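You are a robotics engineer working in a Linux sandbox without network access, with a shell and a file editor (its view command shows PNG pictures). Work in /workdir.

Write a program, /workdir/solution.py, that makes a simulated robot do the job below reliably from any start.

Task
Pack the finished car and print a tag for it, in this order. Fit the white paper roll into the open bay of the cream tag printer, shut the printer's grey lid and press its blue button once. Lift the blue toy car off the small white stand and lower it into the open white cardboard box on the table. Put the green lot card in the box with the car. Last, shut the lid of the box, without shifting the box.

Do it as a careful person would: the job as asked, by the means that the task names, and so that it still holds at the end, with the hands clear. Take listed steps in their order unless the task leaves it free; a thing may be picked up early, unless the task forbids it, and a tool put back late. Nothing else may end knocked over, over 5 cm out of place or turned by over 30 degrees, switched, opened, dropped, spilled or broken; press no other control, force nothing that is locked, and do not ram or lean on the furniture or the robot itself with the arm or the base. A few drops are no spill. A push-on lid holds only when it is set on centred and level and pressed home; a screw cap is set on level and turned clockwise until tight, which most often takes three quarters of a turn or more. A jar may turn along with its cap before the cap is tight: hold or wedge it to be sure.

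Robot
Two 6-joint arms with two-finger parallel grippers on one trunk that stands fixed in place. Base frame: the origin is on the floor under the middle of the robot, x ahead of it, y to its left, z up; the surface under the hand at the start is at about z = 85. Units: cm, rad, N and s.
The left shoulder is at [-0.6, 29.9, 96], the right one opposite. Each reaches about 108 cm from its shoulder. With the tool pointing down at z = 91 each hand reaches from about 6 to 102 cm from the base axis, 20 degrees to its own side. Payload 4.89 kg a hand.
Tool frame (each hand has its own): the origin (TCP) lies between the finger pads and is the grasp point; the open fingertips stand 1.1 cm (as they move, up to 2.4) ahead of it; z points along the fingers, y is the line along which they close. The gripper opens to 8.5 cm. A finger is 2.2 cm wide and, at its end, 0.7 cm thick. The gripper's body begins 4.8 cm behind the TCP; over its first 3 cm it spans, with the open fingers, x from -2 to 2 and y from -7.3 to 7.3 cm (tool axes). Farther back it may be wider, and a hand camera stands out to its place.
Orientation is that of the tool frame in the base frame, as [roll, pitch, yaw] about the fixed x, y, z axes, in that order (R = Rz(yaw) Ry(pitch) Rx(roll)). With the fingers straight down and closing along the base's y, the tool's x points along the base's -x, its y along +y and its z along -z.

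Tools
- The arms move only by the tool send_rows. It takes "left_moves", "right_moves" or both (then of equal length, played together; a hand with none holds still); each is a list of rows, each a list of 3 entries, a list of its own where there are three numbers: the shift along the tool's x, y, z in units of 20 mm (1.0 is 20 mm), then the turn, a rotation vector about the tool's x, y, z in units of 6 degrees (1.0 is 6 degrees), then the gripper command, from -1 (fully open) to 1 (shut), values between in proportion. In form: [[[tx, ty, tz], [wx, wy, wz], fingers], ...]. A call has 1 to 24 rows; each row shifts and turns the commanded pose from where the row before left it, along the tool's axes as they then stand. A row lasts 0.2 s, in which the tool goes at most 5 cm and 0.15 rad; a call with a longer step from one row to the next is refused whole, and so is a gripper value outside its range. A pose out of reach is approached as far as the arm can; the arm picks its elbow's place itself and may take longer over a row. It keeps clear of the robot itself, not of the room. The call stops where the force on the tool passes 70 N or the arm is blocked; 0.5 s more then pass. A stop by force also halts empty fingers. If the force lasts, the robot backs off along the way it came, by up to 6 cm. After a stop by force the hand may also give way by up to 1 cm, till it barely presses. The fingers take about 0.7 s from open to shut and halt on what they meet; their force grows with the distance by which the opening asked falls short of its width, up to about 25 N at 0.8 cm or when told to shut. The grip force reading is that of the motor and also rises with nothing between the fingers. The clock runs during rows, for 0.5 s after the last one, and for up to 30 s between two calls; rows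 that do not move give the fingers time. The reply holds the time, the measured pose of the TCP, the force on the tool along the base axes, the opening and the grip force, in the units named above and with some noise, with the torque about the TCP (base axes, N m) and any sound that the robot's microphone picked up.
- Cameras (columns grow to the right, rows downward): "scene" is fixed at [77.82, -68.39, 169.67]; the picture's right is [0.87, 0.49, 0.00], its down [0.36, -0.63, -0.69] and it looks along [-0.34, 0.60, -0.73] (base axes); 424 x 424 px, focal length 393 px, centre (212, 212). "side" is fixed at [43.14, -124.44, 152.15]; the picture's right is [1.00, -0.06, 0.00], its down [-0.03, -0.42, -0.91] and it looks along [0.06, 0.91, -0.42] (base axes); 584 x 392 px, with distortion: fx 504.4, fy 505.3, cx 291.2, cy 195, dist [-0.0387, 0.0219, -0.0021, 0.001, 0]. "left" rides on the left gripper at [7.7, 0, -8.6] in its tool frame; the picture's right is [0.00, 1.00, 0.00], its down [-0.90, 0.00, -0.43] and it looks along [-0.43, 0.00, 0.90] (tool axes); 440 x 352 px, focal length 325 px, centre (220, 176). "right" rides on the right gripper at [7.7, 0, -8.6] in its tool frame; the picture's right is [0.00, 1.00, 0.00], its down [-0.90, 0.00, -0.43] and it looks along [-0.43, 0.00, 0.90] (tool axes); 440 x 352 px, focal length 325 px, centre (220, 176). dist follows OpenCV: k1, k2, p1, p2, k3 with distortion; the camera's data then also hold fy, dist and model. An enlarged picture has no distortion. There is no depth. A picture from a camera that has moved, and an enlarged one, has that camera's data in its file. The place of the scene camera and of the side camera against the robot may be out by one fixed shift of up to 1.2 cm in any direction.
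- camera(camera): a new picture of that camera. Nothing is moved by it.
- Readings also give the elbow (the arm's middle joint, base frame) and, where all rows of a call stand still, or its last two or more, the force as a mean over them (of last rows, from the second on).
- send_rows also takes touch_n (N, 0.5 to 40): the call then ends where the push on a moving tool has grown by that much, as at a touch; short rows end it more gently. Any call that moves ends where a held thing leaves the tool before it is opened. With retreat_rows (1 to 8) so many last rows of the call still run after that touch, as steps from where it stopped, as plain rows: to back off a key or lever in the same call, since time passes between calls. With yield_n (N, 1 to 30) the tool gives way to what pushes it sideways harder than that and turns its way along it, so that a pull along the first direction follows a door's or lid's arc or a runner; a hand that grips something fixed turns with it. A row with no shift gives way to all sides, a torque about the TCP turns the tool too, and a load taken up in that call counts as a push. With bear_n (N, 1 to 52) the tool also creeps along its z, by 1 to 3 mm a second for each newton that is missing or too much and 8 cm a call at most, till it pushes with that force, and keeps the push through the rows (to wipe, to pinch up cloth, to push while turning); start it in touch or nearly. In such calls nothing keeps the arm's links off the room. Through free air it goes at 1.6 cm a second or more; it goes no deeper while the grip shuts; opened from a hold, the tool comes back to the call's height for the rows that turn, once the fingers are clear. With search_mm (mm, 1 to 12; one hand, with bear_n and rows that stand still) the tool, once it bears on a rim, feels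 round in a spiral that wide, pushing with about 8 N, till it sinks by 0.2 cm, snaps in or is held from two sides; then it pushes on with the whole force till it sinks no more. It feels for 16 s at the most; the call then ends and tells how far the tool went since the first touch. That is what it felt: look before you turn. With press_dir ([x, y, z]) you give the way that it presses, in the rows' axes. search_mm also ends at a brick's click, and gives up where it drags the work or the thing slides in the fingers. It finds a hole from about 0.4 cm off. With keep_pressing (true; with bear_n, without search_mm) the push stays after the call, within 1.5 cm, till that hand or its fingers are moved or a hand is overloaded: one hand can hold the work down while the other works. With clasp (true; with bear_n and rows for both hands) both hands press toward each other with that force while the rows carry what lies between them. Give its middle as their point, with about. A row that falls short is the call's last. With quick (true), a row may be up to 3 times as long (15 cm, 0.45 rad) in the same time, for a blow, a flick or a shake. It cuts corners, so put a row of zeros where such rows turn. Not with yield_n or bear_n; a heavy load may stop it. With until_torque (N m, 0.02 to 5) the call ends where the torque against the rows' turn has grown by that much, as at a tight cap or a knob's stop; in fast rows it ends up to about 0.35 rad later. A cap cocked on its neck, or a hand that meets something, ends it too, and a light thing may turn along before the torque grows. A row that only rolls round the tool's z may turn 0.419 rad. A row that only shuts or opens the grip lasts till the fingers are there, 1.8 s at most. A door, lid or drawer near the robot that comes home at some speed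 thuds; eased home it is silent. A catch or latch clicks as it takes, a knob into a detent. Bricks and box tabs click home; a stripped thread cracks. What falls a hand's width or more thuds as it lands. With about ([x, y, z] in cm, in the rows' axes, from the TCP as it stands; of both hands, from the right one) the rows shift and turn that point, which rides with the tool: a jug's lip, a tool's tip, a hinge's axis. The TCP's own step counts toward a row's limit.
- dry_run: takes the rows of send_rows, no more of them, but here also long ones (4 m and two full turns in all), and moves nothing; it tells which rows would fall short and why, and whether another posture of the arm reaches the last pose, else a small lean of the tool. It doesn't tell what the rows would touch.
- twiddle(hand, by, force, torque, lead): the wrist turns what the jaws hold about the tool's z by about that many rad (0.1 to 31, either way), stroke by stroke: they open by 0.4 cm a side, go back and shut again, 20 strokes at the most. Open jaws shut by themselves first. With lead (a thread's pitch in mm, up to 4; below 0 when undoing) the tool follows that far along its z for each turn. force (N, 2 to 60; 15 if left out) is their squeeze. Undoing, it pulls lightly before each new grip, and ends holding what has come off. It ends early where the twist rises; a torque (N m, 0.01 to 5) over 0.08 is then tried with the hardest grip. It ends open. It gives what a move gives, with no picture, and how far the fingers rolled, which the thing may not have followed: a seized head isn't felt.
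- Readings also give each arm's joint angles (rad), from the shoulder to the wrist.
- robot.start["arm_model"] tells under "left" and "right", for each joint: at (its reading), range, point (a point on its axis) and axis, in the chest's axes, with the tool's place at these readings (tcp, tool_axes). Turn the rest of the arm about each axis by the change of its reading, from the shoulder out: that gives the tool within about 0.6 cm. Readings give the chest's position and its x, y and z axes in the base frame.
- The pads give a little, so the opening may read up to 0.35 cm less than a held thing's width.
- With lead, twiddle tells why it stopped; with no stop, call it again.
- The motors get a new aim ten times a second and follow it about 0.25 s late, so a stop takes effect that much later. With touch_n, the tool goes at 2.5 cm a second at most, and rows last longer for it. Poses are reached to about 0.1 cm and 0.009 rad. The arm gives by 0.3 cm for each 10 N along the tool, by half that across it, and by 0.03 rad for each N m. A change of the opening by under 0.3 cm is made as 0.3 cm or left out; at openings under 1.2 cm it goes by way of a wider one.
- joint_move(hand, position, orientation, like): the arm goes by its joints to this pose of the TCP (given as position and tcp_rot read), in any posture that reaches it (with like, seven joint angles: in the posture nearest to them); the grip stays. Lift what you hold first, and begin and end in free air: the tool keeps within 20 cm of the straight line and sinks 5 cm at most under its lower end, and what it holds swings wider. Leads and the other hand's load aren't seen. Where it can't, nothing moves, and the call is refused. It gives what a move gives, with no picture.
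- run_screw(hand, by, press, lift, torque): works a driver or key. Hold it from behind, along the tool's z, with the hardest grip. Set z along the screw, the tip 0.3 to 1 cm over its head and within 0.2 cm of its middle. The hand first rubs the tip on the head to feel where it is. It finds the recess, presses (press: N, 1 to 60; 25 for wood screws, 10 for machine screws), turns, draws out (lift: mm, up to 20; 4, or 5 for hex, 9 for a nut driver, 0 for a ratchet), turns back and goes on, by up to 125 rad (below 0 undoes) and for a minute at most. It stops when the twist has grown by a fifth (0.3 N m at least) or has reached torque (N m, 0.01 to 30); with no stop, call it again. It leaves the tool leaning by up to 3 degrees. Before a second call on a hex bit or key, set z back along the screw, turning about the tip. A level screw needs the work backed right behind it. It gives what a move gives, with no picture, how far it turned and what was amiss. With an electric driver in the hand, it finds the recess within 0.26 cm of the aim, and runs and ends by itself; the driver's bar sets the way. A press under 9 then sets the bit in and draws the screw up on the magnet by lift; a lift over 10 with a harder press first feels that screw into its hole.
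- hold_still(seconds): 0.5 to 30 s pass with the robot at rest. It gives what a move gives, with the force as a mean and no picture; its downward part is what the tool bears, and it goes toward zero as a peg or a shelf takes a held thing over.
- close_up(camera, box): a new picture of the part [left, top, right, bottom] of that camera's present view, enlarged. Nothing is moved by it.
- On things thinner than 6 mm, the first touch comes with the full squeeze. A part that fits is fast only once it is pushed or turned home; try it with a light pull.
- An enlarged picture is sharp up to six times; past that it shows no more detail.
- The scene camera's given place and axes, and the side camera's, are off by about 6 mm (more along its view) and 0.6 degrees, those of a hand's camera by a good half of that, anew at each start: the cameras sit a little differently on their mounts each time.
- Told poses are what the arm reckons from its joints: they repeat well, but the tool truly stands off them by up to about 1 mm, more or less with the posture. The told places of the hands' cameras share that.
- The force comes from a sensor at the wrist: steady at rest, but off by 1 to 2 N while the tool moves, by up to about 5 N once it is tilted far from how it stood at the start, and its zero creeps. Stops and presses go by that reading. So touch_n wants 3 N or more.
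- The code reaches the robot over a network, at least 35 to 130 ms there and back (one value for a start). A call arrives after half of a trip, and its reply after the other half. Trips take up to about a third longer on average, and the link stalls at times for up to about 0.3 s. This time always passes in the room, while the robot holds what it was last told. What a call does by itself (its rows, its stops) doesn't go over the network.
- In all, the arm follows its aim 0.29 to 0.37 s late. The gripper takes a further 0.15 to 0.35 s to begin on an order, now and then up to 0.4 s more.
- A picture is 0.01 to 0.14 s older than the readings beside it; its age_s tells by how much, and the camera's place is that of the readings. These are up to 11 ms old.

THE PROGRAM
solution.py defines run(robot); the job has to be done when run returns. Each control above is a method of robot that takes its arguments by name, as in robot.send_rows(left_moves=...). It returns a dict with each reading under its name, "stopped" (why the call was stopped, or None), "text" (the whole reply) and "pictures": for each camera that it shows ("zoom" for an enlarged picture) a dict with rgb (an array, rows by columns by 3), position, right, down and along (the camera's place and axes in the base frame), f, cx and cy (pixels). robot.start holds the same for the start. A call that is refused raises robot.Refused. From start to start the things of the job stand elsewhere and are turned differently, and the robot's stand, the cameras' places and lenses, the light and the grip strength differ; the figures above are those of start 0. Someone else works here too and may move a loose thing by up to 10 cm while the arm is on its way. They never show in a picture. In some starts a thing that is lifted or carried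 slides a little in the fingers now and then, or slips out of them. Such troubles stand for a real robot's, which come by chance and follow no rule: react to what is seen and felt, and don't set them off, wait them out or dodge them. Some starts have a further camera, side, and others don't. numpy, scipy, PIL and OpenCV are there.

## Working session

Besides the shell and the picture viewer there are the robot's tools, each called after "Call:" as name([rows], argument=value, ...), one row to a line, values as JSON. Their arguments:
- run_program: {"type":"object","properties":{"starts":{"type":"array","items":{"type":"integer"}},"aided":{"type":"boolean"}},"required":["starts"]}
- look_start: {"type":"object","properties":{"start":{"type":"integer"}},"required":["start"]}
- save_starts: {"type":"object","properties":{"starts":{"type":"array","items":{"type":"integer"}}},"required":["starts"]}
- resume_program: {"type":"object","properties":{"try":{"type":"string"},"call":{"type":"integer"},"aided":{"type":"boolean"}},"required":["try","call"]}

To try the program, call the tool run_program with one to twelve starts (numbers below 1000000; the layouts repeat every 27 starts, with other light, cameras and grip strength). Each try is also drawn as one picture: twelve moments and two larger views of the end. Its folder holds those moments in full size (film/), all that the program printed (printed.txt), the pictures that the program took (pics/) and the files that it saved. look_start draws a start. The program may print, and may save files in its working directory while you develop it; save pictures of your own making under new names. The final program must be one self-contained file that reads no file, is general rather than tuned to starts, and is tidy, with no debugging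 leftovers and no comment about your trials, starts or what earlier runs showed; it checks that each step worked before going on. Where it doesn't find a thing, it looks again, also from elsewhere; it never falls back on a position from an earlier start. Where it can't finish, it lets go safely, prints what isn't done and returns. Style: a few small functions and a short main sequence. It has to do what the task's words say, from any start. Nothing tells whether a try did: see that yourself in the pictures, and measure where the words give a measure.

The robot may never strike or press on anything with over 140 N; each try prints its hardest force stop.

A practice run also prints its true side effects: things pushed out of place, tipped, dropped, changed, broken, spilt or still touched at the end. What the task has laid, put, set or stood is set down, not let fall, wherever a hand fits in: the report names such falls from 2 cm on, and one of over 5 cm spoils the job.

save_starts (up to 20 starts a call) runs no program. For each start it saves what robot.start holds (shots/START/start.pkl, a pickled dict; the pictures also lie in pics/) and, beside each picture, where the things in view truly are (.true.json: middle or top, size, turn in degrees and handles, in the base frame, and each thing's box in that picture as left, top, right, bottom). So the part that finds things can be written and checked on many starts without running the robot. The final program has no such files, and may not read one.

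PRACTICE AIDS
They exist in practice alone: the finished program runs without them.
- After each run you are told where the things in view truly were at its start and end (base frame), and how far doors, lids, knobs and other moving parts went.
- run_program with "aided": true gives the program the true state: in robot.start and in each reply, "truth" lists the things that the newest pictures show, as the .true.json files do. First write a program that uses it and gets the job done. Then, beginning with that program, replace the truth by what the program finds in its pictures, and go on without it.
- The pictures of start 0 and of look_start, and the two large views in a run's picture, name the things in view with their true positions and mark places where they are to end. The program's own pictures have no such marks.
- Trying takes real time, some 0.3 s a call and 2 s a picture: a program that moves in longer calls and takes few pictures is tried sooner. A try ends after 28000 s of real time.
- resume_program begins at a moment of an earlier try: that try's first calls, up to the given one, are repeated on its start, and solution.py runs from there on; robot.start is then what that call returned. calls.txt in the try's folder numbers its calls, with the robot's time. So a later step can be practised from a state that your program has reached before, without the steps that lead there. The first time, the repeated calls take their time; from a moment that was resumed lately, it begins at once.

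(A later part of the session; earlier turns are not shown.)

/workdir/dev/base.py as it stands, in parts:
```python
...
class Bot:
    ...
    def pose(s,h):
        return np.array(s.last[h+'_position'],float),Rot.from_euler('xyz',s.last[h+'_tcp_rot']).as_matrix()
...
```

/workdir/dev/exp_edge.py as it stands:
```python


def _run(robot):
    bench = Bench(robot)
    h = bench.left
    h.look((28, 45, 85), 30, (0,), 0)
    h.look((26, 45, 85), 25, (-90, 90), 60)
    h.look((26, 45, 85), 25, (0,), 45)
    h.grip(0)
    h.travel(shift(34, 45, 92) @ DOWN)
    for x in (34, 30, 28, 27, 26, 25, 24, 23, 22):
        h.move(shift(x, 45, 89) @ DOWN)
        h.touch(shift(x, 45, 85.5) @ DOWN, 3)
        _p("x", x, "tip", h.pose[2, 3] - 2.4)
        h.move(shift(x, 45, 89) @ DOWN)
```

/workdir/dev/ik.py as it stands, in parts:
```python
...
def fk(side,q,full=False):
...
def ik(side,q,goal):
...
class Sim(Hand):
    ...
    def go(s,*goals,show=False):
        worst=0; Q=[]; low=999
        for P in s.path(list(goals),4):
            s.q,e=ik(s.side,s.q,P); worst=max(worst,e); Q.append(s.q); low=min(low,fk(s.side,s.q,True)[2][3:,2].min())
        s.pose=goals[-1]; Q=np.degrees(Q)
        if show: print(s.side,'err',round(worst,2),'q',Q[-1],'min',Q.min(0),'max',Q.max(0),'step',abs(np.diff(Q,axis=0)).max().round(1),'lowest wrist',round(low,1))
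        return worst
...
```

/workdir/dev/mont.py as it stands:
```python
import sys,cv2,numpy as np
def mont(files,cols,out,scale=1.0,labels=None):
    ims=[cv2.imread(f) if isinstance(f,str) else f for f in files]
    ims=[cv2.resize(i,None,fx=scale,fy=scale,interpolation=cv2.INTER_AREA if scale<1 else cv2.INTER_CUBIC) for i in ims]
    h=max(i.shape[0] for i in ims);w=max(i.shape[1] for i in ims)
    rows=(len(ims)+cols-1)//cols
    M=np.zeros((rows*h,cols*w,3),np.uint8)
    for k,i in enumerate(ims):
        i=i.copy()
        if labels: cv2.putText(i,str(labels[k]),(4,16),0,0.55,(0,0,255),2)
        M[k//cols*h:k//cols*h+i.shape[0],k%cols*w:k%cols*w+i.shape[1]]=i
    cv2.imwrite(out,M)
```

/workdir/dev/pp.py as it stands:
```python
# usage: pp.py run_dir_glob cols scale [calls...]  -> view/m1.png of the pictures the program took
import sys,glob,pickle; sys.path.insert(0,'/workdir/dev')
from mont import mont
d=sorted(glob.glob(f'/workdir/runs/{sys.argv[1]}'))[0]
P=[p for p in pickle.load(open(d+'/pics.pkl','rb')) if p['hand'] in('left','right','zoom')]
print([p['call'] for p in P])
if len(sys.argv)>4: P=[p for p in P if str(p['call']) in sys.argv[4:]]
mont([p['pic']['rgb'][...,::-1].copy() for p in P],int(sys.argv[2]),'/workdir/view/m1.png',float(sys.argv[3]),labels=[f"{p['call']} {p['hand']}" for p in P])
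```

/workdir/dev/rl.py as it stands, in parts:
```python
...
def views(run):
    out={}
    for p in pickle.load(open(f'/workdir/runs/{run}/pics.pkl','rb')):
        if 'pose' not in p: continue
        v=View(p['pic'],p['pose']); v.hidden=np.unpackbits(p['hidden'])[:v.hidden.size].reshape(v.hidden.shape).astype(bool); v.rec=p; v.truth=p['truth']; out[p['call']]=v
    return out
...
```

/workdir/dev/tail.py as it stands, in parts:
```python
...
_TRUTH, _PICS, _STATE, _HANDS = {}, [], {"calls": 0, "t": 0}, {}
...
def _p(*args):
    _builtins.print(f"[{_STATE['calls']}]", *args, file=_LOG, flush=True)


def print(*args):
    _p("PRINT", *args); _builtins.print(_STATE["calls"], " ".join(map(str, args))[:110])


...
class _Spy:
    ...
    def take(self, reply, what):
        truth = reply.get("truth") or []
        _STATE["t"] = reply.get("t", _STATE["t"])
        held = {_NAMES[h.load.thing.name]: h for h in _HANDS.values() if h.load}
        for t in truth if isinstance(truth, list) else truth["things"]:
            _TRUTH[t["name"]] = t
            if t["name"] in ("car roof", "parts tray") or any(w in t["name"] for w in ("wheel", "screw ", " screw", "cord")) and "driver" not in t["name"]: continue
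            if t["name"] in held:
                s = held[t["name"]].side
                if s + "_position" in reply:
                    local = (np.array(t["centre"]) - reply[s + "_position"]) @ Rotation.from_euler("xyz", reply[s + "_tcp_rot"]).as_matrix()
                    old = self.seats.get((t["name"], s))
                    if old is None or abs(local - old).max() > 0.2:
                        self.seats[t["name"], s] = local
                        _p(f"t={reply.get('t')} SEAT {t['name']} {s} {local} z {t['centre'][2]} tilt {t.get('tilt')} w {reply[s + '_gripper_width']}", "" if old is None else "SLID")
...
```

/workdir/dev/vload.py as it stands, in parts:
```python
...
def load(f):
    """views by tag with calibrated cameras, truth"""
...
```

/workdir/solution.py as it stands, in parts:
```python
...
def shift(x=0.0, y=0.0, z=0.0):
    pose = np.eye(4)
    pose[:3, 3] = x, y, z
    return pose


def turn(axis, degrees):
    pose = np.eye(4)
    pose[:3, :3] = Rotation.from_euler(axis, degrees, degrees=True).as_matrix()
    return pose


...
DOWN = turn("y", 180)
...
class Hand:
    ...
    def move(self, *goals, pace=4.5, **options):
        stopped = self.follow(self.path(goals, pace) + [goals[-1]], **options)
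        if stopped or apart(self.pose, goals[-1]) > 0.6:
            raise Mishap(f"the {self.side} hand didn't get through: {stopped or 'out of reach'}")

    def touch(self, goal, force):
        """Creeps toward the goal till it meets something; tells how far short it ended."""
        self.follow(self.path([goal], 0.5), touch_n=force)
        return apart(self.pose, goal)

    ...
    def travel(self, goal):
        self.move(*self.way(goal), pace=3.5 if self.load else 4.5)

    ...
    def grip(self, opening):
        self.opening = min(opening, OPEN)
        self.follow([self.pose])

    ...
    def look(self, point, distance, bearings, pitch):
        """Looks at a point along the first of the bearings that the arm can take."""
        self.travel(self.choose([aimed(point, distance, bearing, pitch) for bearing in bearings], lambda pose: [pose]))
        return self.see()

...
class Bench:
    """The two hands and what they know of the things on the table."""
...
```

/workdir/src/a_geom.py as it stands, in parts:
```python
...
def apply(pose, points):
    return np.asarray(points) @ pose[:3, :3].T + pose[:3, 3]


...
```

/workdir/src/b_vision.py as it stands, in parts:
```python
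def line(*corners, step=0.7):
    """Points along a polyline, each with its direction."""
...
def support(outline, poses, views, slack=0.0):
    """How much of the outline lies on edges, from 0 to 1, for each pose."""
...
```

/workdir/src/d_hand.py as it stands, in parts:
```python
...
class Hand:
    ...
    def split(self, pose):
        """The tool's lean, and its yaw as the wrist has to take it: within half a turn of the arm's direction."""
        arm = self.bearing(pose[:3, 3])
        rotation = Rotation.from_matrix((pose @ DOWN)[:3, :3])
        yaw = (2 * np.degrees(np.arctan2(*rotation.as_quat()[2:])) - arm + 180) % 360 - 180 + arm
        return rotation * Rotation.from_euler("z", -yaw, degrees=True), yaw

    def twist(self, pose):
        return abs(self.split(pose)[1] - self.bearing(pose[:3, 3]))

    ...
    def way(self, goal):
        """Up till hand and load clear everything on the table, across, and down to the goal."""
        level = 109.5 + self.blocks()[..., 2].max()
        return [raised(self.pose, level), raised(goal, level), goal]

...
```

Call:
resume_program(try="025_start22", call=264, aided=true)

```text
start 22: the program ran to its end; ended at 533 s after 0 calls; force stops 0; side effects: none; picture: runs/026_start22/film.png
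truly, at the start (base frame, cm): tag roll middle [35.9, -18.5, 88.0], turned 50.0 degrees; printer lid middle [89.1, -30.5, 98.4], turned to 80.0 degrees (shut 0.0, open 105.0); print button middle [77.5, -33.9, 93.5], slid to -0.0 (shut 0.0, open 0.3); toy car middle [58.7, 29.2, 91.5], turned -35.0 degrees; toy box middle [38.1, 2.2, 89.3], turned 10.0 degrees; lot card middle [39.0, -42.0, 91.7], turned -90.0 degrees; box lid middle [36.9, 8.7, 99.8], turned to 100.0 degrees (shut 0.0, open 150.0); direction switch middle [61.6, -16.5, 103.9], slid to -0.5 (shut -0.5, open 0.5); tape measure middle [39.0, -42.0, 88.3], turned -90.0 degrees; cordless screwdriver middle [63.5, -16.5, 97.5], turned -90.0 degrees; spare wheel middle [55.7, -30.3, 86.0], turned -47.0 degrees; parts tray middle [57.5, -29.5, 86.8], turned -88.0 degrees; spare wheel middle [55.8, -26.5, 86.0], turned -82.0 degrees; spare wheel middle [59.1, -32.2, 86.0], turned -71.0 degrees; spare wheel middle [59.3, -28.1, 86.0], turned -58.0 degrees; front right wheel middle [52.9, 27.3, 89.7], turned to 0.0 degrees (shut 0.0, open 360.0)
truly, at the end (base frame, cm): tag roll middle [84.2, -30.5, 89.2], turned -179.0 degrees; printer lid middle [85.1, -30.5, 93.9], turned to -0.0 degrees (shut 0.0, open 105.0); print button middle [77.5, -33.9, 93.5], slid to -0.0 (shut 0.0, open 0.3); toy car middle [38.0, 1.4, 88.9], turned -80.0 degrees; toy box middle [38.2, 1.9, 89.3], turned 10.0 degrees; lot card middle [42.5, 47.9, 85.0], turned 10.0 degrees; box lid middle [37.1, 8.5, 99.8], turned to 100.8 degrees (shut 0.0, open 150.0); tape measure middle [39.0, -42.0, 88.3], turned -90.0 degrees; bench scale tare button middle [54.9, -59.0, 86.9], slid to -0.0 (shut 0.0, open 0.2); bench scale middle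 [63.5, -53.5, 85.9], turned -90.0 degrees; spare wheel middle [55.7, -30.3, 86.0], turned -47.0 degrees; direction switch middle [61.6, -16.5, 103.9], slid to -0.5 (shut -0.5, open 0.5); spare wheel middle [59.1, -32.2, 86.0], turned -71.0 degrees; car roof middle [43.2, 86.1, 93.3], turned -90.0 degrees; rear left wheel middle [47.2, 82.4, 89.4], turned to 0.1 degrees (shut 0.0, open 360.0)
truly, parts that move: printer lid turns from 0 (shut) to 105 (open) degrees: 80 at the start, -0 to 80 on the way, -0 at the end; print button slides from 0 (shut) to 3 (open) mm: -0 at the start, -0 to 2.4 on the way, -0 at the end; box lid turns from 0 (shut) to 150 (open) degrees: 100 at the start, 100 to 100.8 on the way, 100.8 at the end; direction switch slides from -5 (shut) to 5 (open) mm: -5 at the start, -5 to -5 on the way, -5 at the end; front right wheel turns from 0 (shut) to 360 (open) degrees: 0 at the start, -0.1 to 0.1 on the way, 0.1 at the end; rear left wheel turns from 0 (shut) to 360 (open) degrees: 0 at the start, -3.3 to 0.2 on the way, 0.1 at the end; rear right wheel turns from 0 (shut) to 360 (open) degrees: 0 at the start, -0.1 to 0.1 on the way, 0.1 at the end; bench scale tare button slides from 0 (shut) to 2 (open) mm: -0 at the start, -0 to -0 on the way, -0 at the end
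EXC 0 KeyError: 'left'
```

```bash
cd /workdir && cat >> dev/tail.py <<'E'


def _resumed(robot):
    pics = {s: robot.camera(camera=s)["pictures"][s] for s in ("left", "right")}
    robot.start = dict(robot.start, pictures=pics)
    return Bench(robot)
E
sed -i 's/bench = Bench(robot)/bench = _resumed(robot)/' dev/exp_edge.py; cat src/*.py dev/tail.py dev/exp_edge.py > solution.py
```

```text
(no output)
```

Call:
resume_program(try="025_start22", call=264, aided=true)

```text
start 22: the program ran to its end; ended at 545 s after 12 calls; force stops 0; side effects: none; picture: runs/027_start22/film.png
truly, at the start (base frame, cm): tag roll middle [35.9, -18.5, 88.0], turned 50.0 degrees; printer lid middle [89.1, -30.5, 98.4], turned to 80.0 degrees (shut 0.0, open 105.0); print button middle [77.5, -33.9, 93.5], slid to -0.0 (shut 0.0, open 0.3); toy car middle [58.7, 29.2, 91.5], turned -35.0 degrees; toy box middle [38.1, 2.2, 89.3], turned 10.0 degrees; lot card middle [39.0, -42.0, 91.7], turned -90.0 degrees; box lid middle [36.9, 8.7, 99.8], turned to 100.0 degrees (shut 0.0, open 150.0); direction switch middle [61.6, -16.5, 103.9], slid to -0.5 (shut -0.5, open 0.5); tape measure middle [39.0, -42.0, 88.3], turned -90.0 degrees; cordless screwdriver middle [63.5, -16.5, 97.5], turned -90.0 degrees; spare wheel middle [55.7, -30.3, 86.0], turned -47.0 degrees; parts tray middle [57.5, -29.5, 86.8], turned -88.0 degrees; spare wheel middle [55.8, -26.5, 86.0], turned -82.0 degrees; spare wheel middle [59.1, -32.2, 86.0], turned -71.0 degrees; spare wheel middle [59.3, -28.1, 86.0], turned -58.0 degrees; front right wheel middle [52.9, 27.3, 89.7], turned to 0.0 degrees (shut 0.0, open 360.0)
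truly, at the end (base frame, cm): tag roll middle [84.2, -30.5, 89.2], turned -179.0 degrees; printer lid middle [85.1, -30.5, 93.9], turned to -0.0 degrees (shut 0.0, open 105.0); print button middle [77.5, -33.9, 93.5], slid to -0.0 (shut 0.0, open 0.3); toy car middle [38.0, 1.4, 88.9], turned -80.0 degrees; toy box middle [38.2, 1.9, 89.3], turned 10.0 degrees; lot card middle [42.5, 47.9, 85.0], turned 10.0 degrees; box lid middle [37.1, 8.5, 99.8], turned to 100.8 degrees (shut 0.0, open 150.0); front left wheel middle [37.3, 82.5, 87.8], turned to 0.1 degrees (shut 0.0, open 360.0); toy car middle [41.9, 86.2, 90.4], turned -90.0 degrees; car roof middle [43.2, 86.1, 93.3], turned -90.0 degrees; tape measure middle [39.0, -42.0, 88.3], turned -90.0 degrees; bench scale tare button middle [54.9, -59.0, 86.9], slid to -0.0 (shut 0.0, open 0.2); bench scale middle [63.5, -53.5, 85.9], turned -90.0 degrees; spare wheel middle [55.7, -30.3, 86.0], turned -47.0 degrees; direction switch middle [61.6, -16.5, 103.9], slid to -0.5 (shut -0.5, open 0.5); spare wheel middle [59.1, -32.2, 86.0], turned -71.0 degrees
truly, parts that move: printer lid turns from 0 (shut) to 105 (open) degrees: 80 at the start, -0 to 80 on the way, -0 at the end; print button slides from 0 (shut) to 3 (open) mm: -0 at the start, -0 to -0 on the way, -0 at the end; box lid turns from 0 (shut) to 150 (open) degrees: 100 at the start, 100 to 100.8 on the way, 100.8 at the end; direction switch slides from -5 (shut) to 5 (open) mm: -5 at the start, -5 to -5 on the way, -5 at the end; front right wheel turns from 0 (shut) to 360 (open) degrees: 0 at the start, 0 to 0 on the way, 0 at the end; bench scale tare button slides from 0 (shut) to 2 (open) mm: -0 at the start, -0 to -0 on the way, -0 at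 the end; front left wheel turns from 0 (shut) to 360 (open) degrees: 0.1 at the start, 0.1 to 0.1 on the way, 0.1 at the end
EXC 12 <run_path>.Mishap: the left hand has no way to get there
```

```bash
cd /workdir && cat runs/027_start22/log.txt | cut -c1-200 | head; python3 dev/pp.py '027_start22' 2 1.3 | head -2; cat dev/ik.py
```

```text
[6] t=536.4 TRUTH toy car [41.9, 86.2, 90.4] by 84.9 yaw -90.0 tilt 9 now None
[7] t=None TRUTH toy car [38.0, 1.4, 88.9] by 84.9 yaw -80.0 tilt 0 now None
[7] t=None TRUTH toy car [41.9, 86.2, 90.4] by 84.9 yaw -90.0 tilt 9 now None
[8] t=None TRUTH toy car [38.0, 1.4, 88.9] by 84.9 yaw -80.0 tilt 0 now None
[8] t=None TRUTH toy car [41.9, 86.2, 90.4] by 84.9 yaw -90.0 tilt 9 now None
[9] t=542.0 TRUTH toy car [38.0, 1.4, 88.9] by 84.9 yaw -80.0 tilt 0 now None
[9] t=542.0 TRUTH toy car [41.9, 86.2, 90.4] by 84.9 yaw -90.0 tilt 9 now None
[10] t=544.9 TRUTH toy car [38.0, 1.4, 88.9] by 84.9 yaw -80.0 tilt 0 now None
[10] t=544.9 TRUTH toy car [41.9, 86.2, 90.4] by 84.9 yaw -90.0 tilt 9 now None
[11] t=None TRUTH toy car [38.0, 1.4, 88.9] by 84.9 yaw -80.0 tilt 0 now None
[1, 2, 3, 4, 7, 11]
# offline arm model (design aid)
import pickle,glob,sys
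for f in sorted(glob.glob('/workdir/src/[a-d]_*.py')): exec(open(f).read())
np.set_printoptions(precision=1,suppress=True,linewidth=170)
M=pickle.load(open('/workdir/shots/0/start.pkl','rb'))['arm_model']
J=[0,1,3,4,5,6]
def fk(side,q,full=False):
    m=M[side]; T=shift(z=96); axes=[];pts=[]
    for j,a in zip(J,q):
        p=np.array(m['point'][j]); w=np.array(m['axis'][j]); w=w/np.linalg.norm(w)
        axes.append(T[:3,:3]@w); pts.append(apply(T,p))
        R=np.eye(4); R[:3,:3]=Rotation.from_rotvec(w*(a-m['at'][j])).as_matrix()
        T=T@shift(*p)@R@shift(*-p)
    E=shift(*m['tcp']); E[:3,:3]=Rotation.from_matrix(np.transpose(m['tool_axes'])).as_matrix()
    return (T@E,np.array(axes),np.array(pts)) if full else T@E
def ik(side,q,goal):
    lo,hi=np.array([M[side]['range'][j] for j in J]).T
    for _ in range(25):
        T,w,p=fk(side,q,True)
        e=np.r_[(goal-T)[:3,3],20*Rotation.from_matrix(goal[:3,:3]@T[:3,:3].T).as_rotvec()]
        if abs(e).max()<0.02: break
        A=np.vstack([np.cross(w,T[:3,3]-p).T,20*w.T])
        d=np.linalg.solve(A.T@A+0.5*np.eye(6),A.T@e); q=np.clip(q+d*min(1,0.3/abs(d).max()),lo,hi)
    return q,abs(e).max()
class Sim(Hand):
    def __init__(s,side):
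        s.side=side; s.sign=1 if side=='left' else -1; s.q=np.array([M[side]['at'][j] for j in J]); s.pose=fk(side,s.q); s.load=None
    def go(s,*goals,show=False):
        worst=0; Q=[]; low=999
        for P in s.path(list(goals),4):
            s.q,e=ik(s.side,s.q,P); worst=max(worst,e); Q.append(s.q); low=min(low,fk(s.side,s.q,True)[2][3:,2].min())
        s.pose=goals[-1]; Q=np.degrees(Q)
        if show: print(s.side,'err',round(worst,2),'q',Q[-1],'min',Q.min(0),'max',Q.max(0),'step',abs(np.diff(Q,axis=0)).max().round(1),'lowest wrist',round(low,1))
        return worst
if __name__=='__main__':
    for z,yaw in (122,-135),(122,-125):
        r,l=Sim('right'),Sim('left')
        pick=shift(39,-37,91.7)@turn('z',-90)@shift(0,1.9,1.3)@turn('x',-72)@DOWN@shift(z=-2.4)
        r.go(*r.way(pick),show=True)
        give=shift(52,-16,z)@turn('z',yaw)@turn('x',-90)@DOWN
        r.go(*r.way(give),show=True); print(fk('right',r.q,True)[2])
        for flip in 'x','y':
            l=Sim('left'); l.go(*l.way(shift(42,52,122)@DOWN)); take=give@shift(z=9.5)@turn(flip,180)
            l.go(*l.way(take@shift(z=-7)),take,show=True); print(fk('left',l.q,True)[2].tolist().__len__(),fk('left',l.q,True)[2][2:])
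            l.go(take@shift(z=-7)); l.go(*l.way(shift(42,10,116)@DOWN),show=True)
```

View /workdir/view/m1.png

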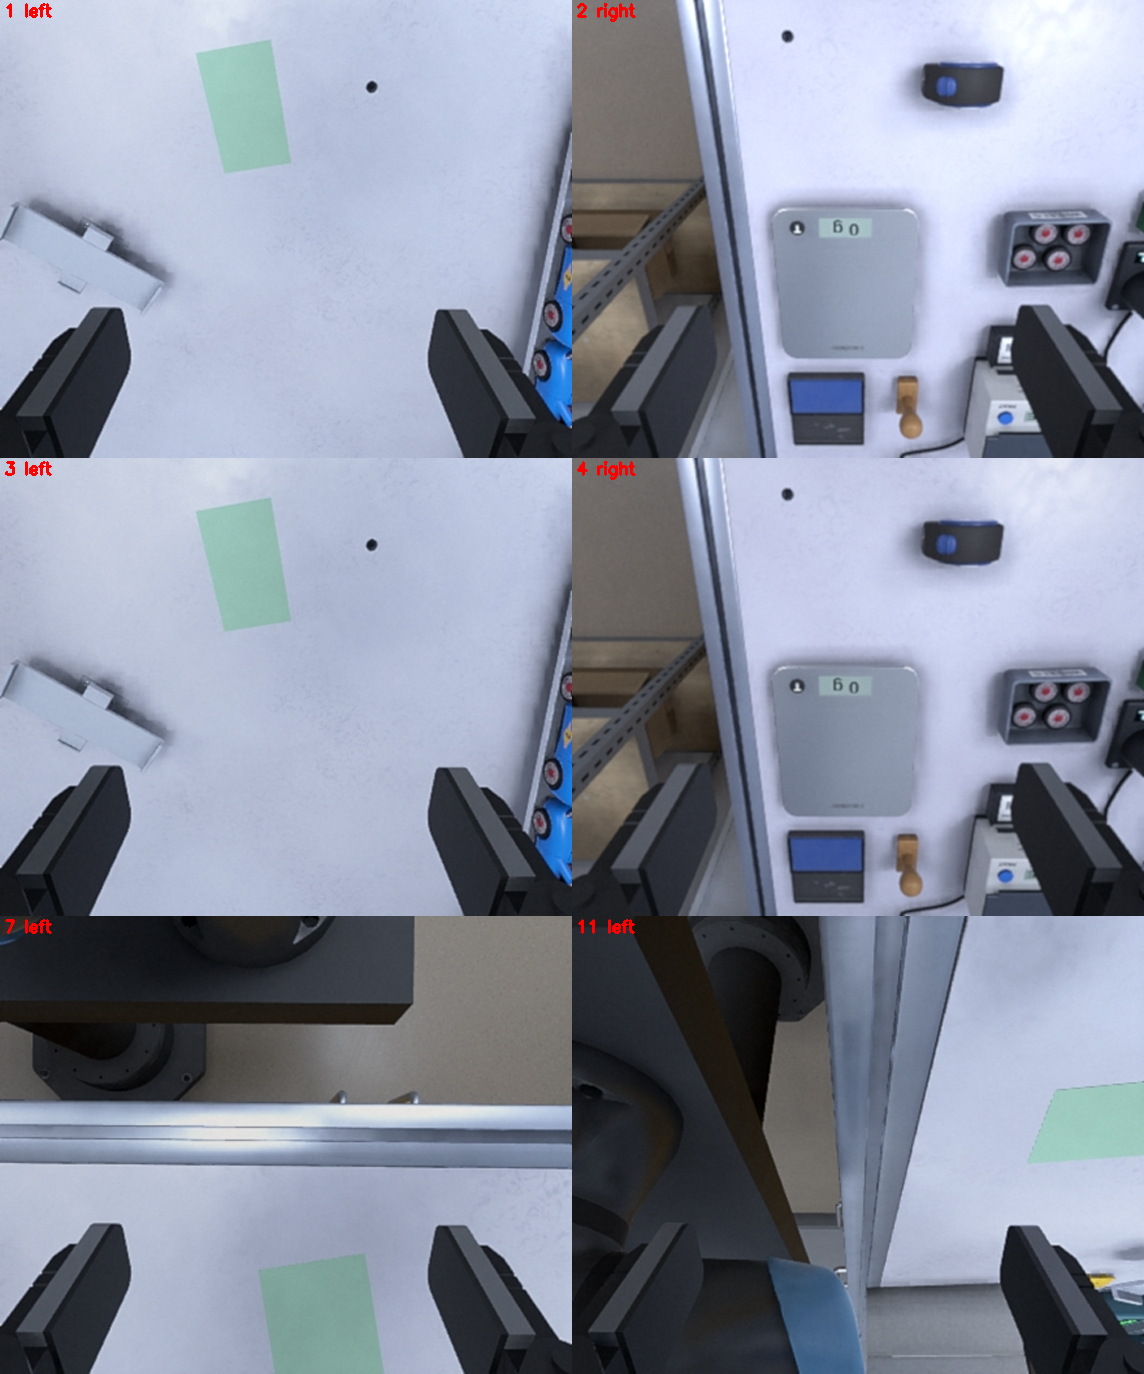

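```bash
cd /workdir && cat > dev/exp_edge.py <<'E'


def _run(robot):
    bench = _resumed(robot)
    h = bench.left
    h.look((26, 20, 85), 30, (0,), 0)
    h.look((20, 10, 85), 30, (-90, 90), 10)
    h.look((20, -5, 85), 36, (-90, 90), 30)
    h.grip(0)
    h.travel(shift(34, 26, 92) @ turn("z", -90) @ DOWN)
    for x in (33, 30, 28.5, 27, 26, 25, 24.5, 24, 23.5, 23, 22.5):
        h.move(shift(x, 26, 88.5) @ turn("z", -90) @ DOWN)
        h.touch(shift(x, 26, 86.5) @ turn("z", -90) @ DOWN, 3)
        _p("x", x, "tip", h.pose[2, 3] - 2.4)
        h.move(shift(x, 26, 88.5) @ turn("z", -90) @ DOWN)
E
python3 - <<'E'
p='/workdir/dev/tail.py'
s=open(p).read()
s=s.replace('''            _TRUTH[t["name"]] = t
''','''            if t.get("centre", t.get("top"))[1] > 70: continue
            _TRUTH[t["name"]] = t
''')
open(p,'w').write(s)
E
cat src/*.py dev/tail.py dev/exp_edge.py > solution.py; grep -n "def pack_card" -A22 old/src022/f_steps.py | cut -c1-170;  grep -n "def lower_into_box" -A22 old/src022/f_steps.py | cut -c1-170
```

```text
202:def pack_card(bench):
203-    """Stands the card in the gap between the car and the wall that bears the hinge."""
204-    hand, watcher = bench.right, bench.left
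205-    look_into_box(bench, 90, -90)
206-    watch_box(bench, watcher, np.array([55, 125, 235, 305]))
207-    if not hand.load:
208-        pick_card(bench, hand)
209-    stations = (-7, 9, 20), (-3, 2, 24), (-0.9, -2.5, 24), (-0.7, -4.5, 24), (-0.6, -7.2, 19), (-1.8, -4, 22), (-9, 8, 24)
210-    upright = turn("x", 90) @ shift(y=3.8)
211-    hand.travel(box_route(bench, hand, stations, upright)[0])
212-    hand.reseat(CARD.outline, [watcher.see(with_load=True)])
213-    route = box_route(bench, hand, stations, upright)
214-    hand.move(*route[:2], pace=2)
215-    confirm_box(bench, watcher.see())
216-    hand.move(*route[2:5], pace=0.5, touch_n=4)
217-    hand.release(1.2)
218-    hand.move(*route[5:], pace=2)
219-    hand.grip(OPEN)
220-
221-
222-def card_is_in(bench):
223-    view = look_into_box(bench, 0)
224-    return share(green, apply(bench.place(BOX), grid(span(-9, 9), np.arange(-10.8, 0, 0.4), 0)), [view]) > 0.03
```

Call:
resume_program(try="025_start22", call=264, aided=true)

```text
start 22: the program ran to its end; ended at 600 s after 49 calls; force stops 0; side effects: none; picture: runs/028_start22/film.png
truly, at the start (base frame, cm): tag roll middle [35.9, -18.5, 88.0], turned 50.0 degrees; printer lid middle [89.1, -30.5, 98.4], turned to 80.0 degrees (shut 0.0, open 105.0); print button middle [77.5, -33.9, 93.5], slid to -0.0 (shut 0.0, open 0.3); toy car middle [58.7, 29.2, 91.5], turned -35.0 degrees; toy box middle [38.1, 2.2, 89.3], turned 10.0 degrees; lot card middle [39.0, -42.0, 91.7], turned -90.0 degrees; box lid middle [36.9, 8.7, 99.8], turned to 100.0 degrees (shut 0.0, open 150.0); direction switch middle [61.6, -16.5, 103.9], slid to -0.5 (shut -0.5, open 0.5); tape measure middle [39.0, -42.0, 88.3], turned -90.0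 degrees; cordless screwdriver middle [63.5, -16.5, 97.5], turned -90.0 degrees; spare wheel middle [55.7, -30.3, 86.0], turned -47.0 degrees; parts tray middle [57.5, -29.5, 86.8], turned -88.0 degrees; spare wheel middle [55.8, -26.5, 86.0], turned -82.0 degrees; spare wheel middle [59.1, -32.2, 86.0], turned -71.0 degrees; spare wheel middle [59.3, -28.1, 86.0], turned -58.0 degrees; front right wheel middle [52.9, 27.3, 89.7], turned to 0.0 degrees (shut 0.0, open 360.0)
truly, at the end (base frame, cm): tag roll middle [84.2, -30.5, 89.2], turned -179.0 degrees; printer lid middle [85.1, -30.5, 93.9], turned to -0.0 degrees (shut 0.0, open 105.0); print button middle [77.5, -33.9, 93.5], slid to -0.0 (shut 0.0, open 0.3); toy car middle [38.0, 1.4, 88.9], turned -80.0 degrees; toy box middle [38.2, 1.9, 89.3], turned 10.0 degrees; lot card middle [42.5, 47.9, 85.0], turned 10.0 degrees; box lid middle [37.1, 8.5, 99.8], turned to 100.8 degrees (shut 0.0, open 150.0); bonnet screw middle [34.8, 0.9, 89.7], turned -80.0 degrees; car roof middle [39.8, 1.7, 91.5], turned -80.0 degrees; tape measure middle [39.0, -42.0, 88.3], turned -90.0 degrees; car roof middle [56.0, 11.5, 85.3], turned -80.0 degrees; bench scale tare button middle [54.9, -59.0, 86.9], slid to -0.0 (shut 0.0, open 0.2); bench scale middle [63.5, -53.5, 85.9], turned -90.0 degrees; middle cabinet door middle [26.2, 27.0, 46.1], turned to 0.0 degrees (shut 0.0, open 100.0); spare wheel middle [55.7, -30.3, 86.0], turned -47.0 degrees; direction switch middle [61.6, -16.5, 103.9], slid to -0.5 (shut -0.5, open 0.5)
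truly, parts that move: printer lid turns from 0 (shut) to 105 (open) degrees: 80 at the start, -0 to 80 on the way, -0 at the end; print button slides from 0 (shut) to 3 (open) mm: -0 at the start, -0 to -0 on the way, -0 at the end; box lid turns from 0 (shut) to 150 (open) degrees: 100 at the start, 100 to 100.8 on the way, 100.8 at the end; direction switch slides from -5 (shut) to 5 (open) mm: -5 at the start, -5 to -5 on the way, -5 at the end; front right wheel turns from 0 (shut) to 360 (open) degrees: 0 at the start, 0 to 0 on the way, 0 at the end; bench scale tare button slides from 0 (shut) to 2 (open) mm: -0 at the start, -0 to -0 on the way, -0 at the end; start button slides from 0 (shut) to 3 (open) mm: -0 at the start, -0 to -0 on the way, -0 at the end; stop button slides from 0 (shut) to 3 (open) mm: -0 at the start, -0 to -0 on the way, -0 at the end
```

```bash
cd /workdir && grep -v "TOUCH\|short" runs/028_start22/log.txt | cut -c1-200 | head -30; python3 dev/pp.py '028_start22' 3 1.0 | head -2; python3 - <<'E'
import pickle
P=[p for p in pickle.load(open('/workdir/runs/028_start22/pics.pkl','rb')) if p['hand'] in('left','right')]
print([p['call'] for p in P])
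E
```

```text
[18] x 33 tip 84.96
[21] x 30 tip 84.96
[24] x 28.5 tip 84.96
[27] x 27 tip 84.96
[30] x 26 tip 84.96
[33] x 25 tip 84.94
[36] x 24.5 tip 84.69999999999999
[39] x 24 tip 84.38
[42] x 23.5 tip 84.1
[45] x 23 tip 84.08
[48] x 22.5 tip 84.11999999999999
[49] end t 599.8
[1, 2, 3, 4, 7, 11, 14]
[1, 2, 3, 4, 7, 11, 14]
```

```bash
cd /workdir && python3 dev/pp.py '028_start22' 3 1.0 7 11 14 >/dev/null
```

```text
(no output)
```

View /workdir/view/m1.png

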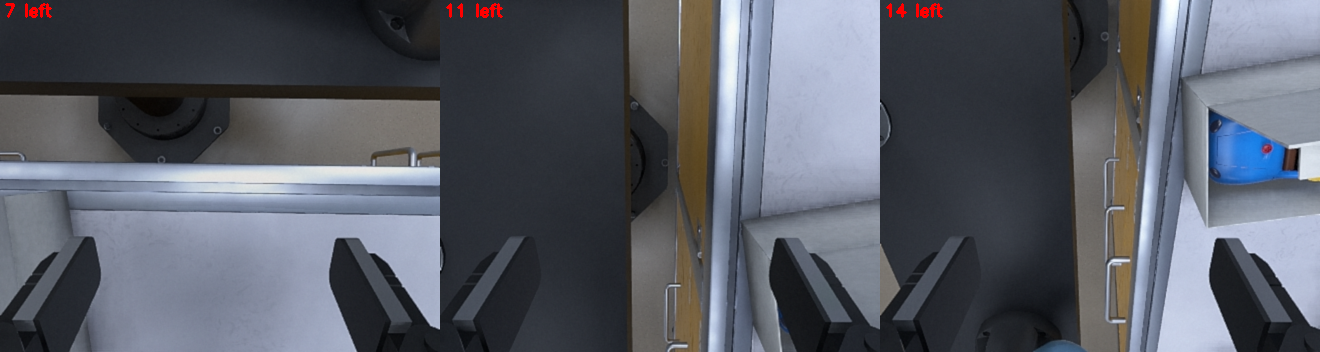

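```bash
cd /workdir && sed -i 's/s.pose=fk(side,s.q); s.load=None/s.pose=fk(side,s.q); s.load=None; s.width=8.5/' dev/ik.py && cat dev/layouts.py && cat > dev/plate.py <<'E'
exec(open('/workdir/dev/rl.py').read())
V=views('028_start22')
L=line((0,-10,0),(0,10,0))
best=[]
for z in np.arange(70,92,0.25):
    xs=np.arange(10,22,0.1)
    s=[support(L,np.array([shift(x,y,z) for x in xs]),[V[c]]) for c,y in((7,20),(11,10),(14,0))]
    t=np.min(s,0); best.append((t.max(),z,xs[t.argmax()]))
print(sorted(best)[-8:])
xs=np.arange(18,32,0.2)
for c,y in((7,24),(11,14)):
    print(c,[(round(x,1),round(s,2)) for x,s in zip(xs.tolist(),support(L,np.array([shift(x,y,85) for x in xs]),[V[c]]).tolist()) if s>0.2])
E
python3 dev/plate.py
```

```text
import json,glob
def layout(s):
    T={}
    for f in glob.glob(f'/workdir/shots/{s}/**/*.true.json',recursive=True):
        j=json.load(open(f)); j=j if isinstance(j,list) else j['things']
        for t in j: T[t['name']]=t
    return T
if __name__=='__main__':
    for s in range(27):
        T=layout(s); g=lambda n:T.get(n,{}).get('centre',[0,0])[:2]
        print(s,'roll',g('tag roll'),'box',g('toy box'),T['toy box']['yaw'],'car',g('toy car'),'card',g('lot card'),'drv',g('cordless screwdriver'))
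[(np.float64(0.7455202957679485), np.float64(70.0), np.float64(15.299999999999981)), (np.float64(0.7495841322274044), np.float64(81.25), np.float64(16.599999999999977)), (np.float64(0.7548739992339035), np.float64(81.0), np.float64(16.49999999999998)), (np.float64(0.756631982737574), np.float64(70.75), np.float64(15.49999999999998)), (np.float64(0.7858548657647495), np.float64(70.25), np.float64(15.39999999999998)), (np.float64(0.8027928451011921), np.float64(71.0), np.float64(15.49999999999998)), (np.float64(0.8149508114518791), np.float64(70.5), np.float64(15.39999999999998)), (np.float64(0.8197408873459389), np.float64(80.75), np.float64(16.49999999999998))]
7 [(18.8, 0.54), (19.0, 0.47), (25.0, 0.73), (25.2, 0.35), (26.6, 0.85), (26.8, 0.71), (27.0, 0.29), (27.4, 0.4), (27.6, 0.81), (27.8, 0.77), (28.0, 0.68), (28.2, 0.34), (28.4, 0.79), (28.6, 0.22), (29.2, 0.68), (29.4, 0.85), (29.6, 0.3)]
11 [(21.6, 0.53), (21.8, 0.74), (22.0, 0.33), (24.4, 0.73), (24.6, 0.37), (25.0, 0.24), (25.2, 0.82), (26.8, 0.88), (27.0, 0.25), (27.4, 0.45), (27.6, 0.82), (27.8, 0.84), (28.0, 0.43), (28.2, 0.45), (28.6, 0.27), (28.8, 0.2), (29.4, 0.68), (29.6, 0.86)]
```

```bash
cd /workdir && cat > dev/edgeik.py <<'E'
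exec(open('/workdir/dev/ik.py').read().split("if __name__")[0])
for side in ('left','right'):
  for skew in (15,):
    for flip in (0,180):
      for y in (-45,-35,-25,-15,-5,5,15):
        h=Sim(side); s=h.sign
        h.go(*h.way(shift(42,52*s,122)@DOWN))
        # frame whose -y is the pointing direction
        yaw=skew if s==1 else 180-skew
        g=shift(22.2,y*s,87)@turn('z',yaw)@turn('x',-72)@DOWN@turn('z',flip)@shift(z=-2.4)
        e=h.go(*h.way(g@shift(z=-6)),g)
        T,w,p=fk(side,h.q,True)
        print(side,skew,flip,y*s,'err',round(e,2),'cam',apply(g,(7.7,0,-8.6)),'q',np.degrees(h.q).round(0),'wrists',p[3],p[4],p[5])
E
python3 dev/edgeik.py | cut -c1-200
```

```text
left 15 0 -45 err 0.02 cam [ 12.1 -36.9  90.4] q [ 69.  59.  86. 217.  84.  88.] wrists [ 26.4 -13.1  85.7] [ 14.5 -17.7  85.7] [ 18.1 -29.7  92.1]
left 15 0 -35 err 0.01 cam [ 12.1 -26.9  90.4] q [ 65.  52. 105. 229.  81.  87.] wrists [25.8 -2.4 85.7] [14.3 -7.7 85.7] [ 18.1 -19.7  92.1]
left 15 0 -25 err 0.02 cam [ 12.1 -16.9  90.4] q [ 59.  48. 122. 242.  75.  85.] wrists [24.9  8.7 85.8] [14.   2.2 85.8] [18.1 -9.7 92.1]
left 15 0 -15 err 0.01 cam [12.1 -6.9 90.4] q [ 50.  47. 138. 255.  67.  82.] wrists [23.3 20.1 85.8] [13.5 12.  85.8] [18.1  0.3 92.1]
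left 15 0 -5 err 7.95 cam [12.1  3.1 90.4] q [ 34.  54. 153. 273.  51.  75.] wrists [19.4 32.2 86. ] [12.4 21.6 86. ] [18.2 10.2 92. ]
left 15 0 5 err 9.97 cam [12.1 13.1 90.4] q [-69. -95. 162. -23.  56. -78.] wrists [  4.4  35.8 107.8] [ 16.3  31.4 107.8] [18.6 21.7 97.7]
left 15 0 15 err 3.55 cam [12.1 23.1 90.4] q [-89. -95. 164.  -1.  78. -87.] wrists [  6.6  36.3 106.4] [ 19.3  36.1 106.4] [21.3 30.3 93.7]
left 15 180 -45 err 0.02 cam [ 26.9 -32.9  90.4] q [ 69.  59.  86. 217.  84. -92.] wrists [ 26.4 -13.1  85.7] [ 14.5 -17.7  85.7] [ 18.1 -29.7  92.1]
left 15 180 -35 err 0.02 cam [ 26.9 -22.9  90.4] q [ 65.  52. 105. 229.  81. -93.] wrists [25.8 -2.4 85.7] [14.3 -7.7 85.7] [ 18.1 -19.7  92.1]
left 15 180 -25 err 0.02 cam [ 26.9 -12.9  90.4] q [ 59.  48. 122. 242.  75. -95.] wrists [24.9  8.7 85.8] [14.   2.2 85.8] [18.1 -9.7 92.1]
left 15 180 -15 err 0.02 cam [26.9 -2.9 90.4] q [ 50.  47. 138. 255.  67. -98.] wrists [23.3 20.1 85.8] [13.5 12.  85.8] [18.1  0.3 92.1]
left 15 180 -5 err 7.93 cam [26.9  7.1 90.4] q [  34.   54.  153.  273.   51. -105.] wrists [19.4 32.2 86. ] [12.4 21.6 86. ] [18.2 10.2 92. ]
left 15 180 5 err 23.36 cam [26.9 17.1 90.4] q [  -6.  -95.  164.  113.   20. -152.] wrists [  0.4  40.8 106.3] [  1.6  28.1 106.3] [ 12.   19.7 110.8]
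left 15 180 15 err 31.49 cam [26.9 27.1 90.4] q [ -77.  -89.  164.   10.   66. -175.] wrists [  5.6  37.4 107.2] [ 18.   34.4 107.2] [21.  29.5 94.3]
right 15 0 45 err 0.02 cam [26.9 32.9 90.4] q [ 69.  59.  86. 217.  84. -92.] wrists [26.4 13.1 85.7] [14.5 17.7 85.7] [18.1 29.8 92.1]
right 15 0 35 err 0.02 cam [26.9 22.9 90.4] q [ 65.  52. 105. 229.  81. -93.] wrists [25.8  2.4 85.7] [14.3  7.7 85.7] [18.1 19.7 92.1]
right 15 0 25 err 0.02 cam [26.9 12.9 90.4] q [ 59.  48. 122. 242.  75. -95.] wrists [24.9 -8.7 85.7] [14.  -2.2 85.8] [18.1  9.8 92.1]
right 15 0 15 err 0.02 cam [26.9  2.9 90.4] q [ 50.  47. 138. 255.  67. -98.] wrists [ 23.3 -20.1  85.8] [ 13.5 -12.   85.8] [18.1 -0.2 92.1]
right 15 0 5 err 8.07 cam [26.9 -7.1 90.4] q [  34.   54.  153.  273.   51. -105.] wrists [ 19.4 -32.2  86. ] [ 12.3 -21.6  86. ] [ 18.2 -10.2  92. ]
right 15 0 -5 err 23.63 cam [ 26.9 -17.1  90.4] q [  -6.  -95.  164.  113.   20. -152.] wrists [  0.4 -40.7 106.3] [  1.6 -28.1 106.4] [ 12.1 -19.7 110.8]
right 15 0 -15 err 31.75 cam [ 26.9 -27.1  90.4] q [ -70.  -82.  164.   19.   60. -175.] wrists [  5.5 -38.7 107.4] [ 17.4 -34.3 107.4] [ 21.1 -29.5  94.6]
right 15 180 45 err 0.02 cam [12.1 36.9 90.4] q [ 69.  59.  86. 217.  84.  88.] wrists [26.4 13.1 85.7] [14.5 17.7 85.7] [18.1 29.7 92.1]
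right 15 180 35 err 0.01 cam [12.1 26.9 90.4] q [ 65.  52. 105. 229.  81.  87.] wrists [25.8  2.4 85.7] [14.3  7.7 85.7] [18.1 19.7 92.1]
right 15 180 25 err 0.02 cam [12.1 16.9 90.4] q [ 59.  48. 122. 242.  75.  85.] wrists [24.9 -8.7 85.7] [14.  -2.2 85.7] [18.1  9.7 92.1]
right 15 180 15 err 0.01 cam [12.1  6.9 90.4] q [ 50.  47. 138. 255.  67.  82.] wrists [ 23.3 -20.2  85.8] [ 13.5 -12.   85.8] [18.1 -0.3 92.1]
right 15 180 5 err 8.08 cam [12.1 -3.1 90.4] q [ 34.  54. 153. 273.  51.  75.] wrists [ 19.4 -32.2  86. ] [ 12.3 -21.6  86. ] [ 18.2 -10.2  92. ]
right 15 180 -5 err 19.5 cam [ 12.1 -13.1  90.4] q [ -6. -95. 164. 113.  20.  28.] wrists [  0.4 -40.7 106.3] [  1.6 -28.1 106.4] [ 12.1 -19.7 110.8]
right 15 180 -15 err 3.51 cam [ 12.1 -23.1  90.4] q [-87. -93. 164.   1.  76. -87.] wrists [  6.4 -36.7 106.6] [ 19.1 -36.1 106.6] [ 21.3 -30.3  93.9]
```

```bash
cd /workdir && cat > dev/edgeik.py <<'E'
exec(open('/workdir/dev/ik.py').read().split("if __name__")[0])
for side in ('left','right'):
  for skew in (10,):
    for flip in (0,180):
      for y in (-20,-10,0,10,20,30,40,50):
        h=Sim(side); s=h.sign
        h.go(*h.way(shift(42,52*s,122)@DOWN))
        yaw=skew if s==-1 else 180-skew
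        g=shift(22.2,y*s,87)@turn('z',yaw)@turn('x',-72)@DOWN@turn('z',flip)@shift(z=-2.4)
        if apply(g,(7.7,0,-8.6))[0]>20: continue
        e=h.go(*h.way(g@shift(z=-6)),g)
        T,w,p=fk(side,h.q,True)
        print(side,flip,y*s,'err',round(e,2),'tw',round(h.twist(g)),'q',np.degrees(h.q).round(0),'sh',p[1],'el',p[2],'w',p[3],p[4],p[5])
E
python3 dev/edgeik.py | cut -c1-200
```

```text
left 180 -20 err 39.33 tw 66 q [ 76. 112.   2. -66. 128.  88.] sh [-7.4 38.8 96. ] el [14.5  3.5 80.1] w [ 22.9 -31.3  64.1] [ 10.6 -34.3  64.1] [ 14.1 -23.1  72.1]
left 180 -10 err 37.17 tw 64 q [ 74. 112.   2. -66. 125.  86.] sh [-7.2 38.1 96. ] el [16.5  4.  80.1] w [ 26.6 -30.3  64.1] [ 14.5 -33.9  64.1] [ 17.1 -22.7  72.3]
left 180 0 err 0.02 tw 60 q [ 69.  45.  78.  54. 120.  79.] sh [-6.8 37.  96. ] el [ 16.4  13.6 125.9] w [ 28.3 -17.  104.6] [ 16.5 -21.6 104.6] [ 19.5 -15.6  92.1]
left 180 10 err 0.02 tw 55 q [ 65.  34.  98.  64. 123.  78.] sh [-6.5 36.2 96. ] el [ 15.5  19.9 131.1] w [ 27.8  -6.2 104.5] [ 16.2 -11.6 104.5] [19.5 -5.6 92.1]
left 180 20 err 0.02 tw 47 q [ 60.  25. 116.  74. 128.  75.] sh [-5.9 35.1 96. ] el [ 14.3  26.4 134.7] w [ 26.8   4.9 104.4] [ 15.8  -1.5 104.4] [19.5  4.4 92.1]
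left 180 30 err 0.01 tw 32 q [ 52.  15. 133.  83. 135.  71.] sh [-4.9 33.5 96. ] el [ 12.   33.1 137.1] w [ 25.1  16.3 104.2] [ 15.1   8.5 104.2] [19.5 14.4 92.1]
left 180 40 err 0.02 tw 5 q [ 39.   4. 149.  96. 146.  61.] sh [-2.7 31.3 96. ] el [  7.7  39.7 138.4] w [ 21.5  28.4 103.5] [ 13.5  18.6 103.5] [19.5 24.4 92.1]
left 180 50 err 6.86 tw 30 q [ 15.  15. 164. 174. 161.  15.] sh [ 2.5 28.6 96. ] el [ 16.7  38.5 137. ] w [17.1 38.4 97.8] [13.9 26.1 97.8] [25.7 32.8 93.7]
right 0 20 err 39.34 tw 66 q [ 76. 112.   2. -66. 128.  88.] sh [ -7.4 -38.8  96. ] el [14.5 -3.5 80.1] w [22.9 31.3 64.1] [10.5 34.3 64.1] [14.2 23.1 72.1]
right 0 10 err 37.18 tw 64 q [ 74. 112.   2. -66. 125.  86.] sh [ -7.2 -38.1  96. ] el [16.5 -4.  80.1] w [26.6 30.3 64.1] [14.5 33.9 64.1] [17.1 22.7 72.4]
right 0 0 err 0.02 tw 60 q [ 69.  45.  78.  54. 120.  79.] sh [ -6.8 -37.   96. ] el [ 16.4 -13.6 125.9] w [ 28.3  17.  104.6] [ 16.5  21.6 104.6] [19.5 15.5 92.1]
right 0 -10 err 0.02 tw 55 q [ 65.  34.  98.  64. 123.  78.] sh [ -6.5 -36.2  96. ] el [ 15.5 -19.9 131.1] w [ 27.7   6.2 104.5] [ 16.2  11.6 104.5] [19.5  5.5 92.1]
right 0 -20 err 0.02 tw 47 q [ 60.  25. 116.  74. 128.  75.] sh [ -5.9 -35.1  96. ] el [ 14.3 -26.4 134.7] w [ 26.8  -4.9 104.4] [ 15.8   1.5 104.4] [19.5 -4.5 92.1]
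right 0 -30 err 0.01 tw 32 q [ 52.  15. 133.  83. 135.  71.] sh [ -4.9 -33.5  96. ] el [ 12.  -33.1 137.1] w [ 25.1 -16.3 104.2] [ 15.1  -8.5 104.2] [ 19.5 -14.5  92.1]
right 0 -40 err 0.02 tw 5 q [ 39.   4. 149.  96. 146.  61.] sh [ -2.7 -31.3  96. ] el [  7.6 -39.8 138.4] w [ 21.5 -28.4 103.6] [ 13.5 -18.6 103.5] [ 19.5 -24.5  92.1]
right 0 -50 err 6.88 tw 30 q [ 15.  15. 164. 174. 161.  15.] sh [  2.5 -28.6  96. ] el [ 16.7 -38.5 137. ] w [ 17.2 -38.4  97.8] [ 14.  -26.1  97.8] [ 25.7 -32.8  93.7]
```

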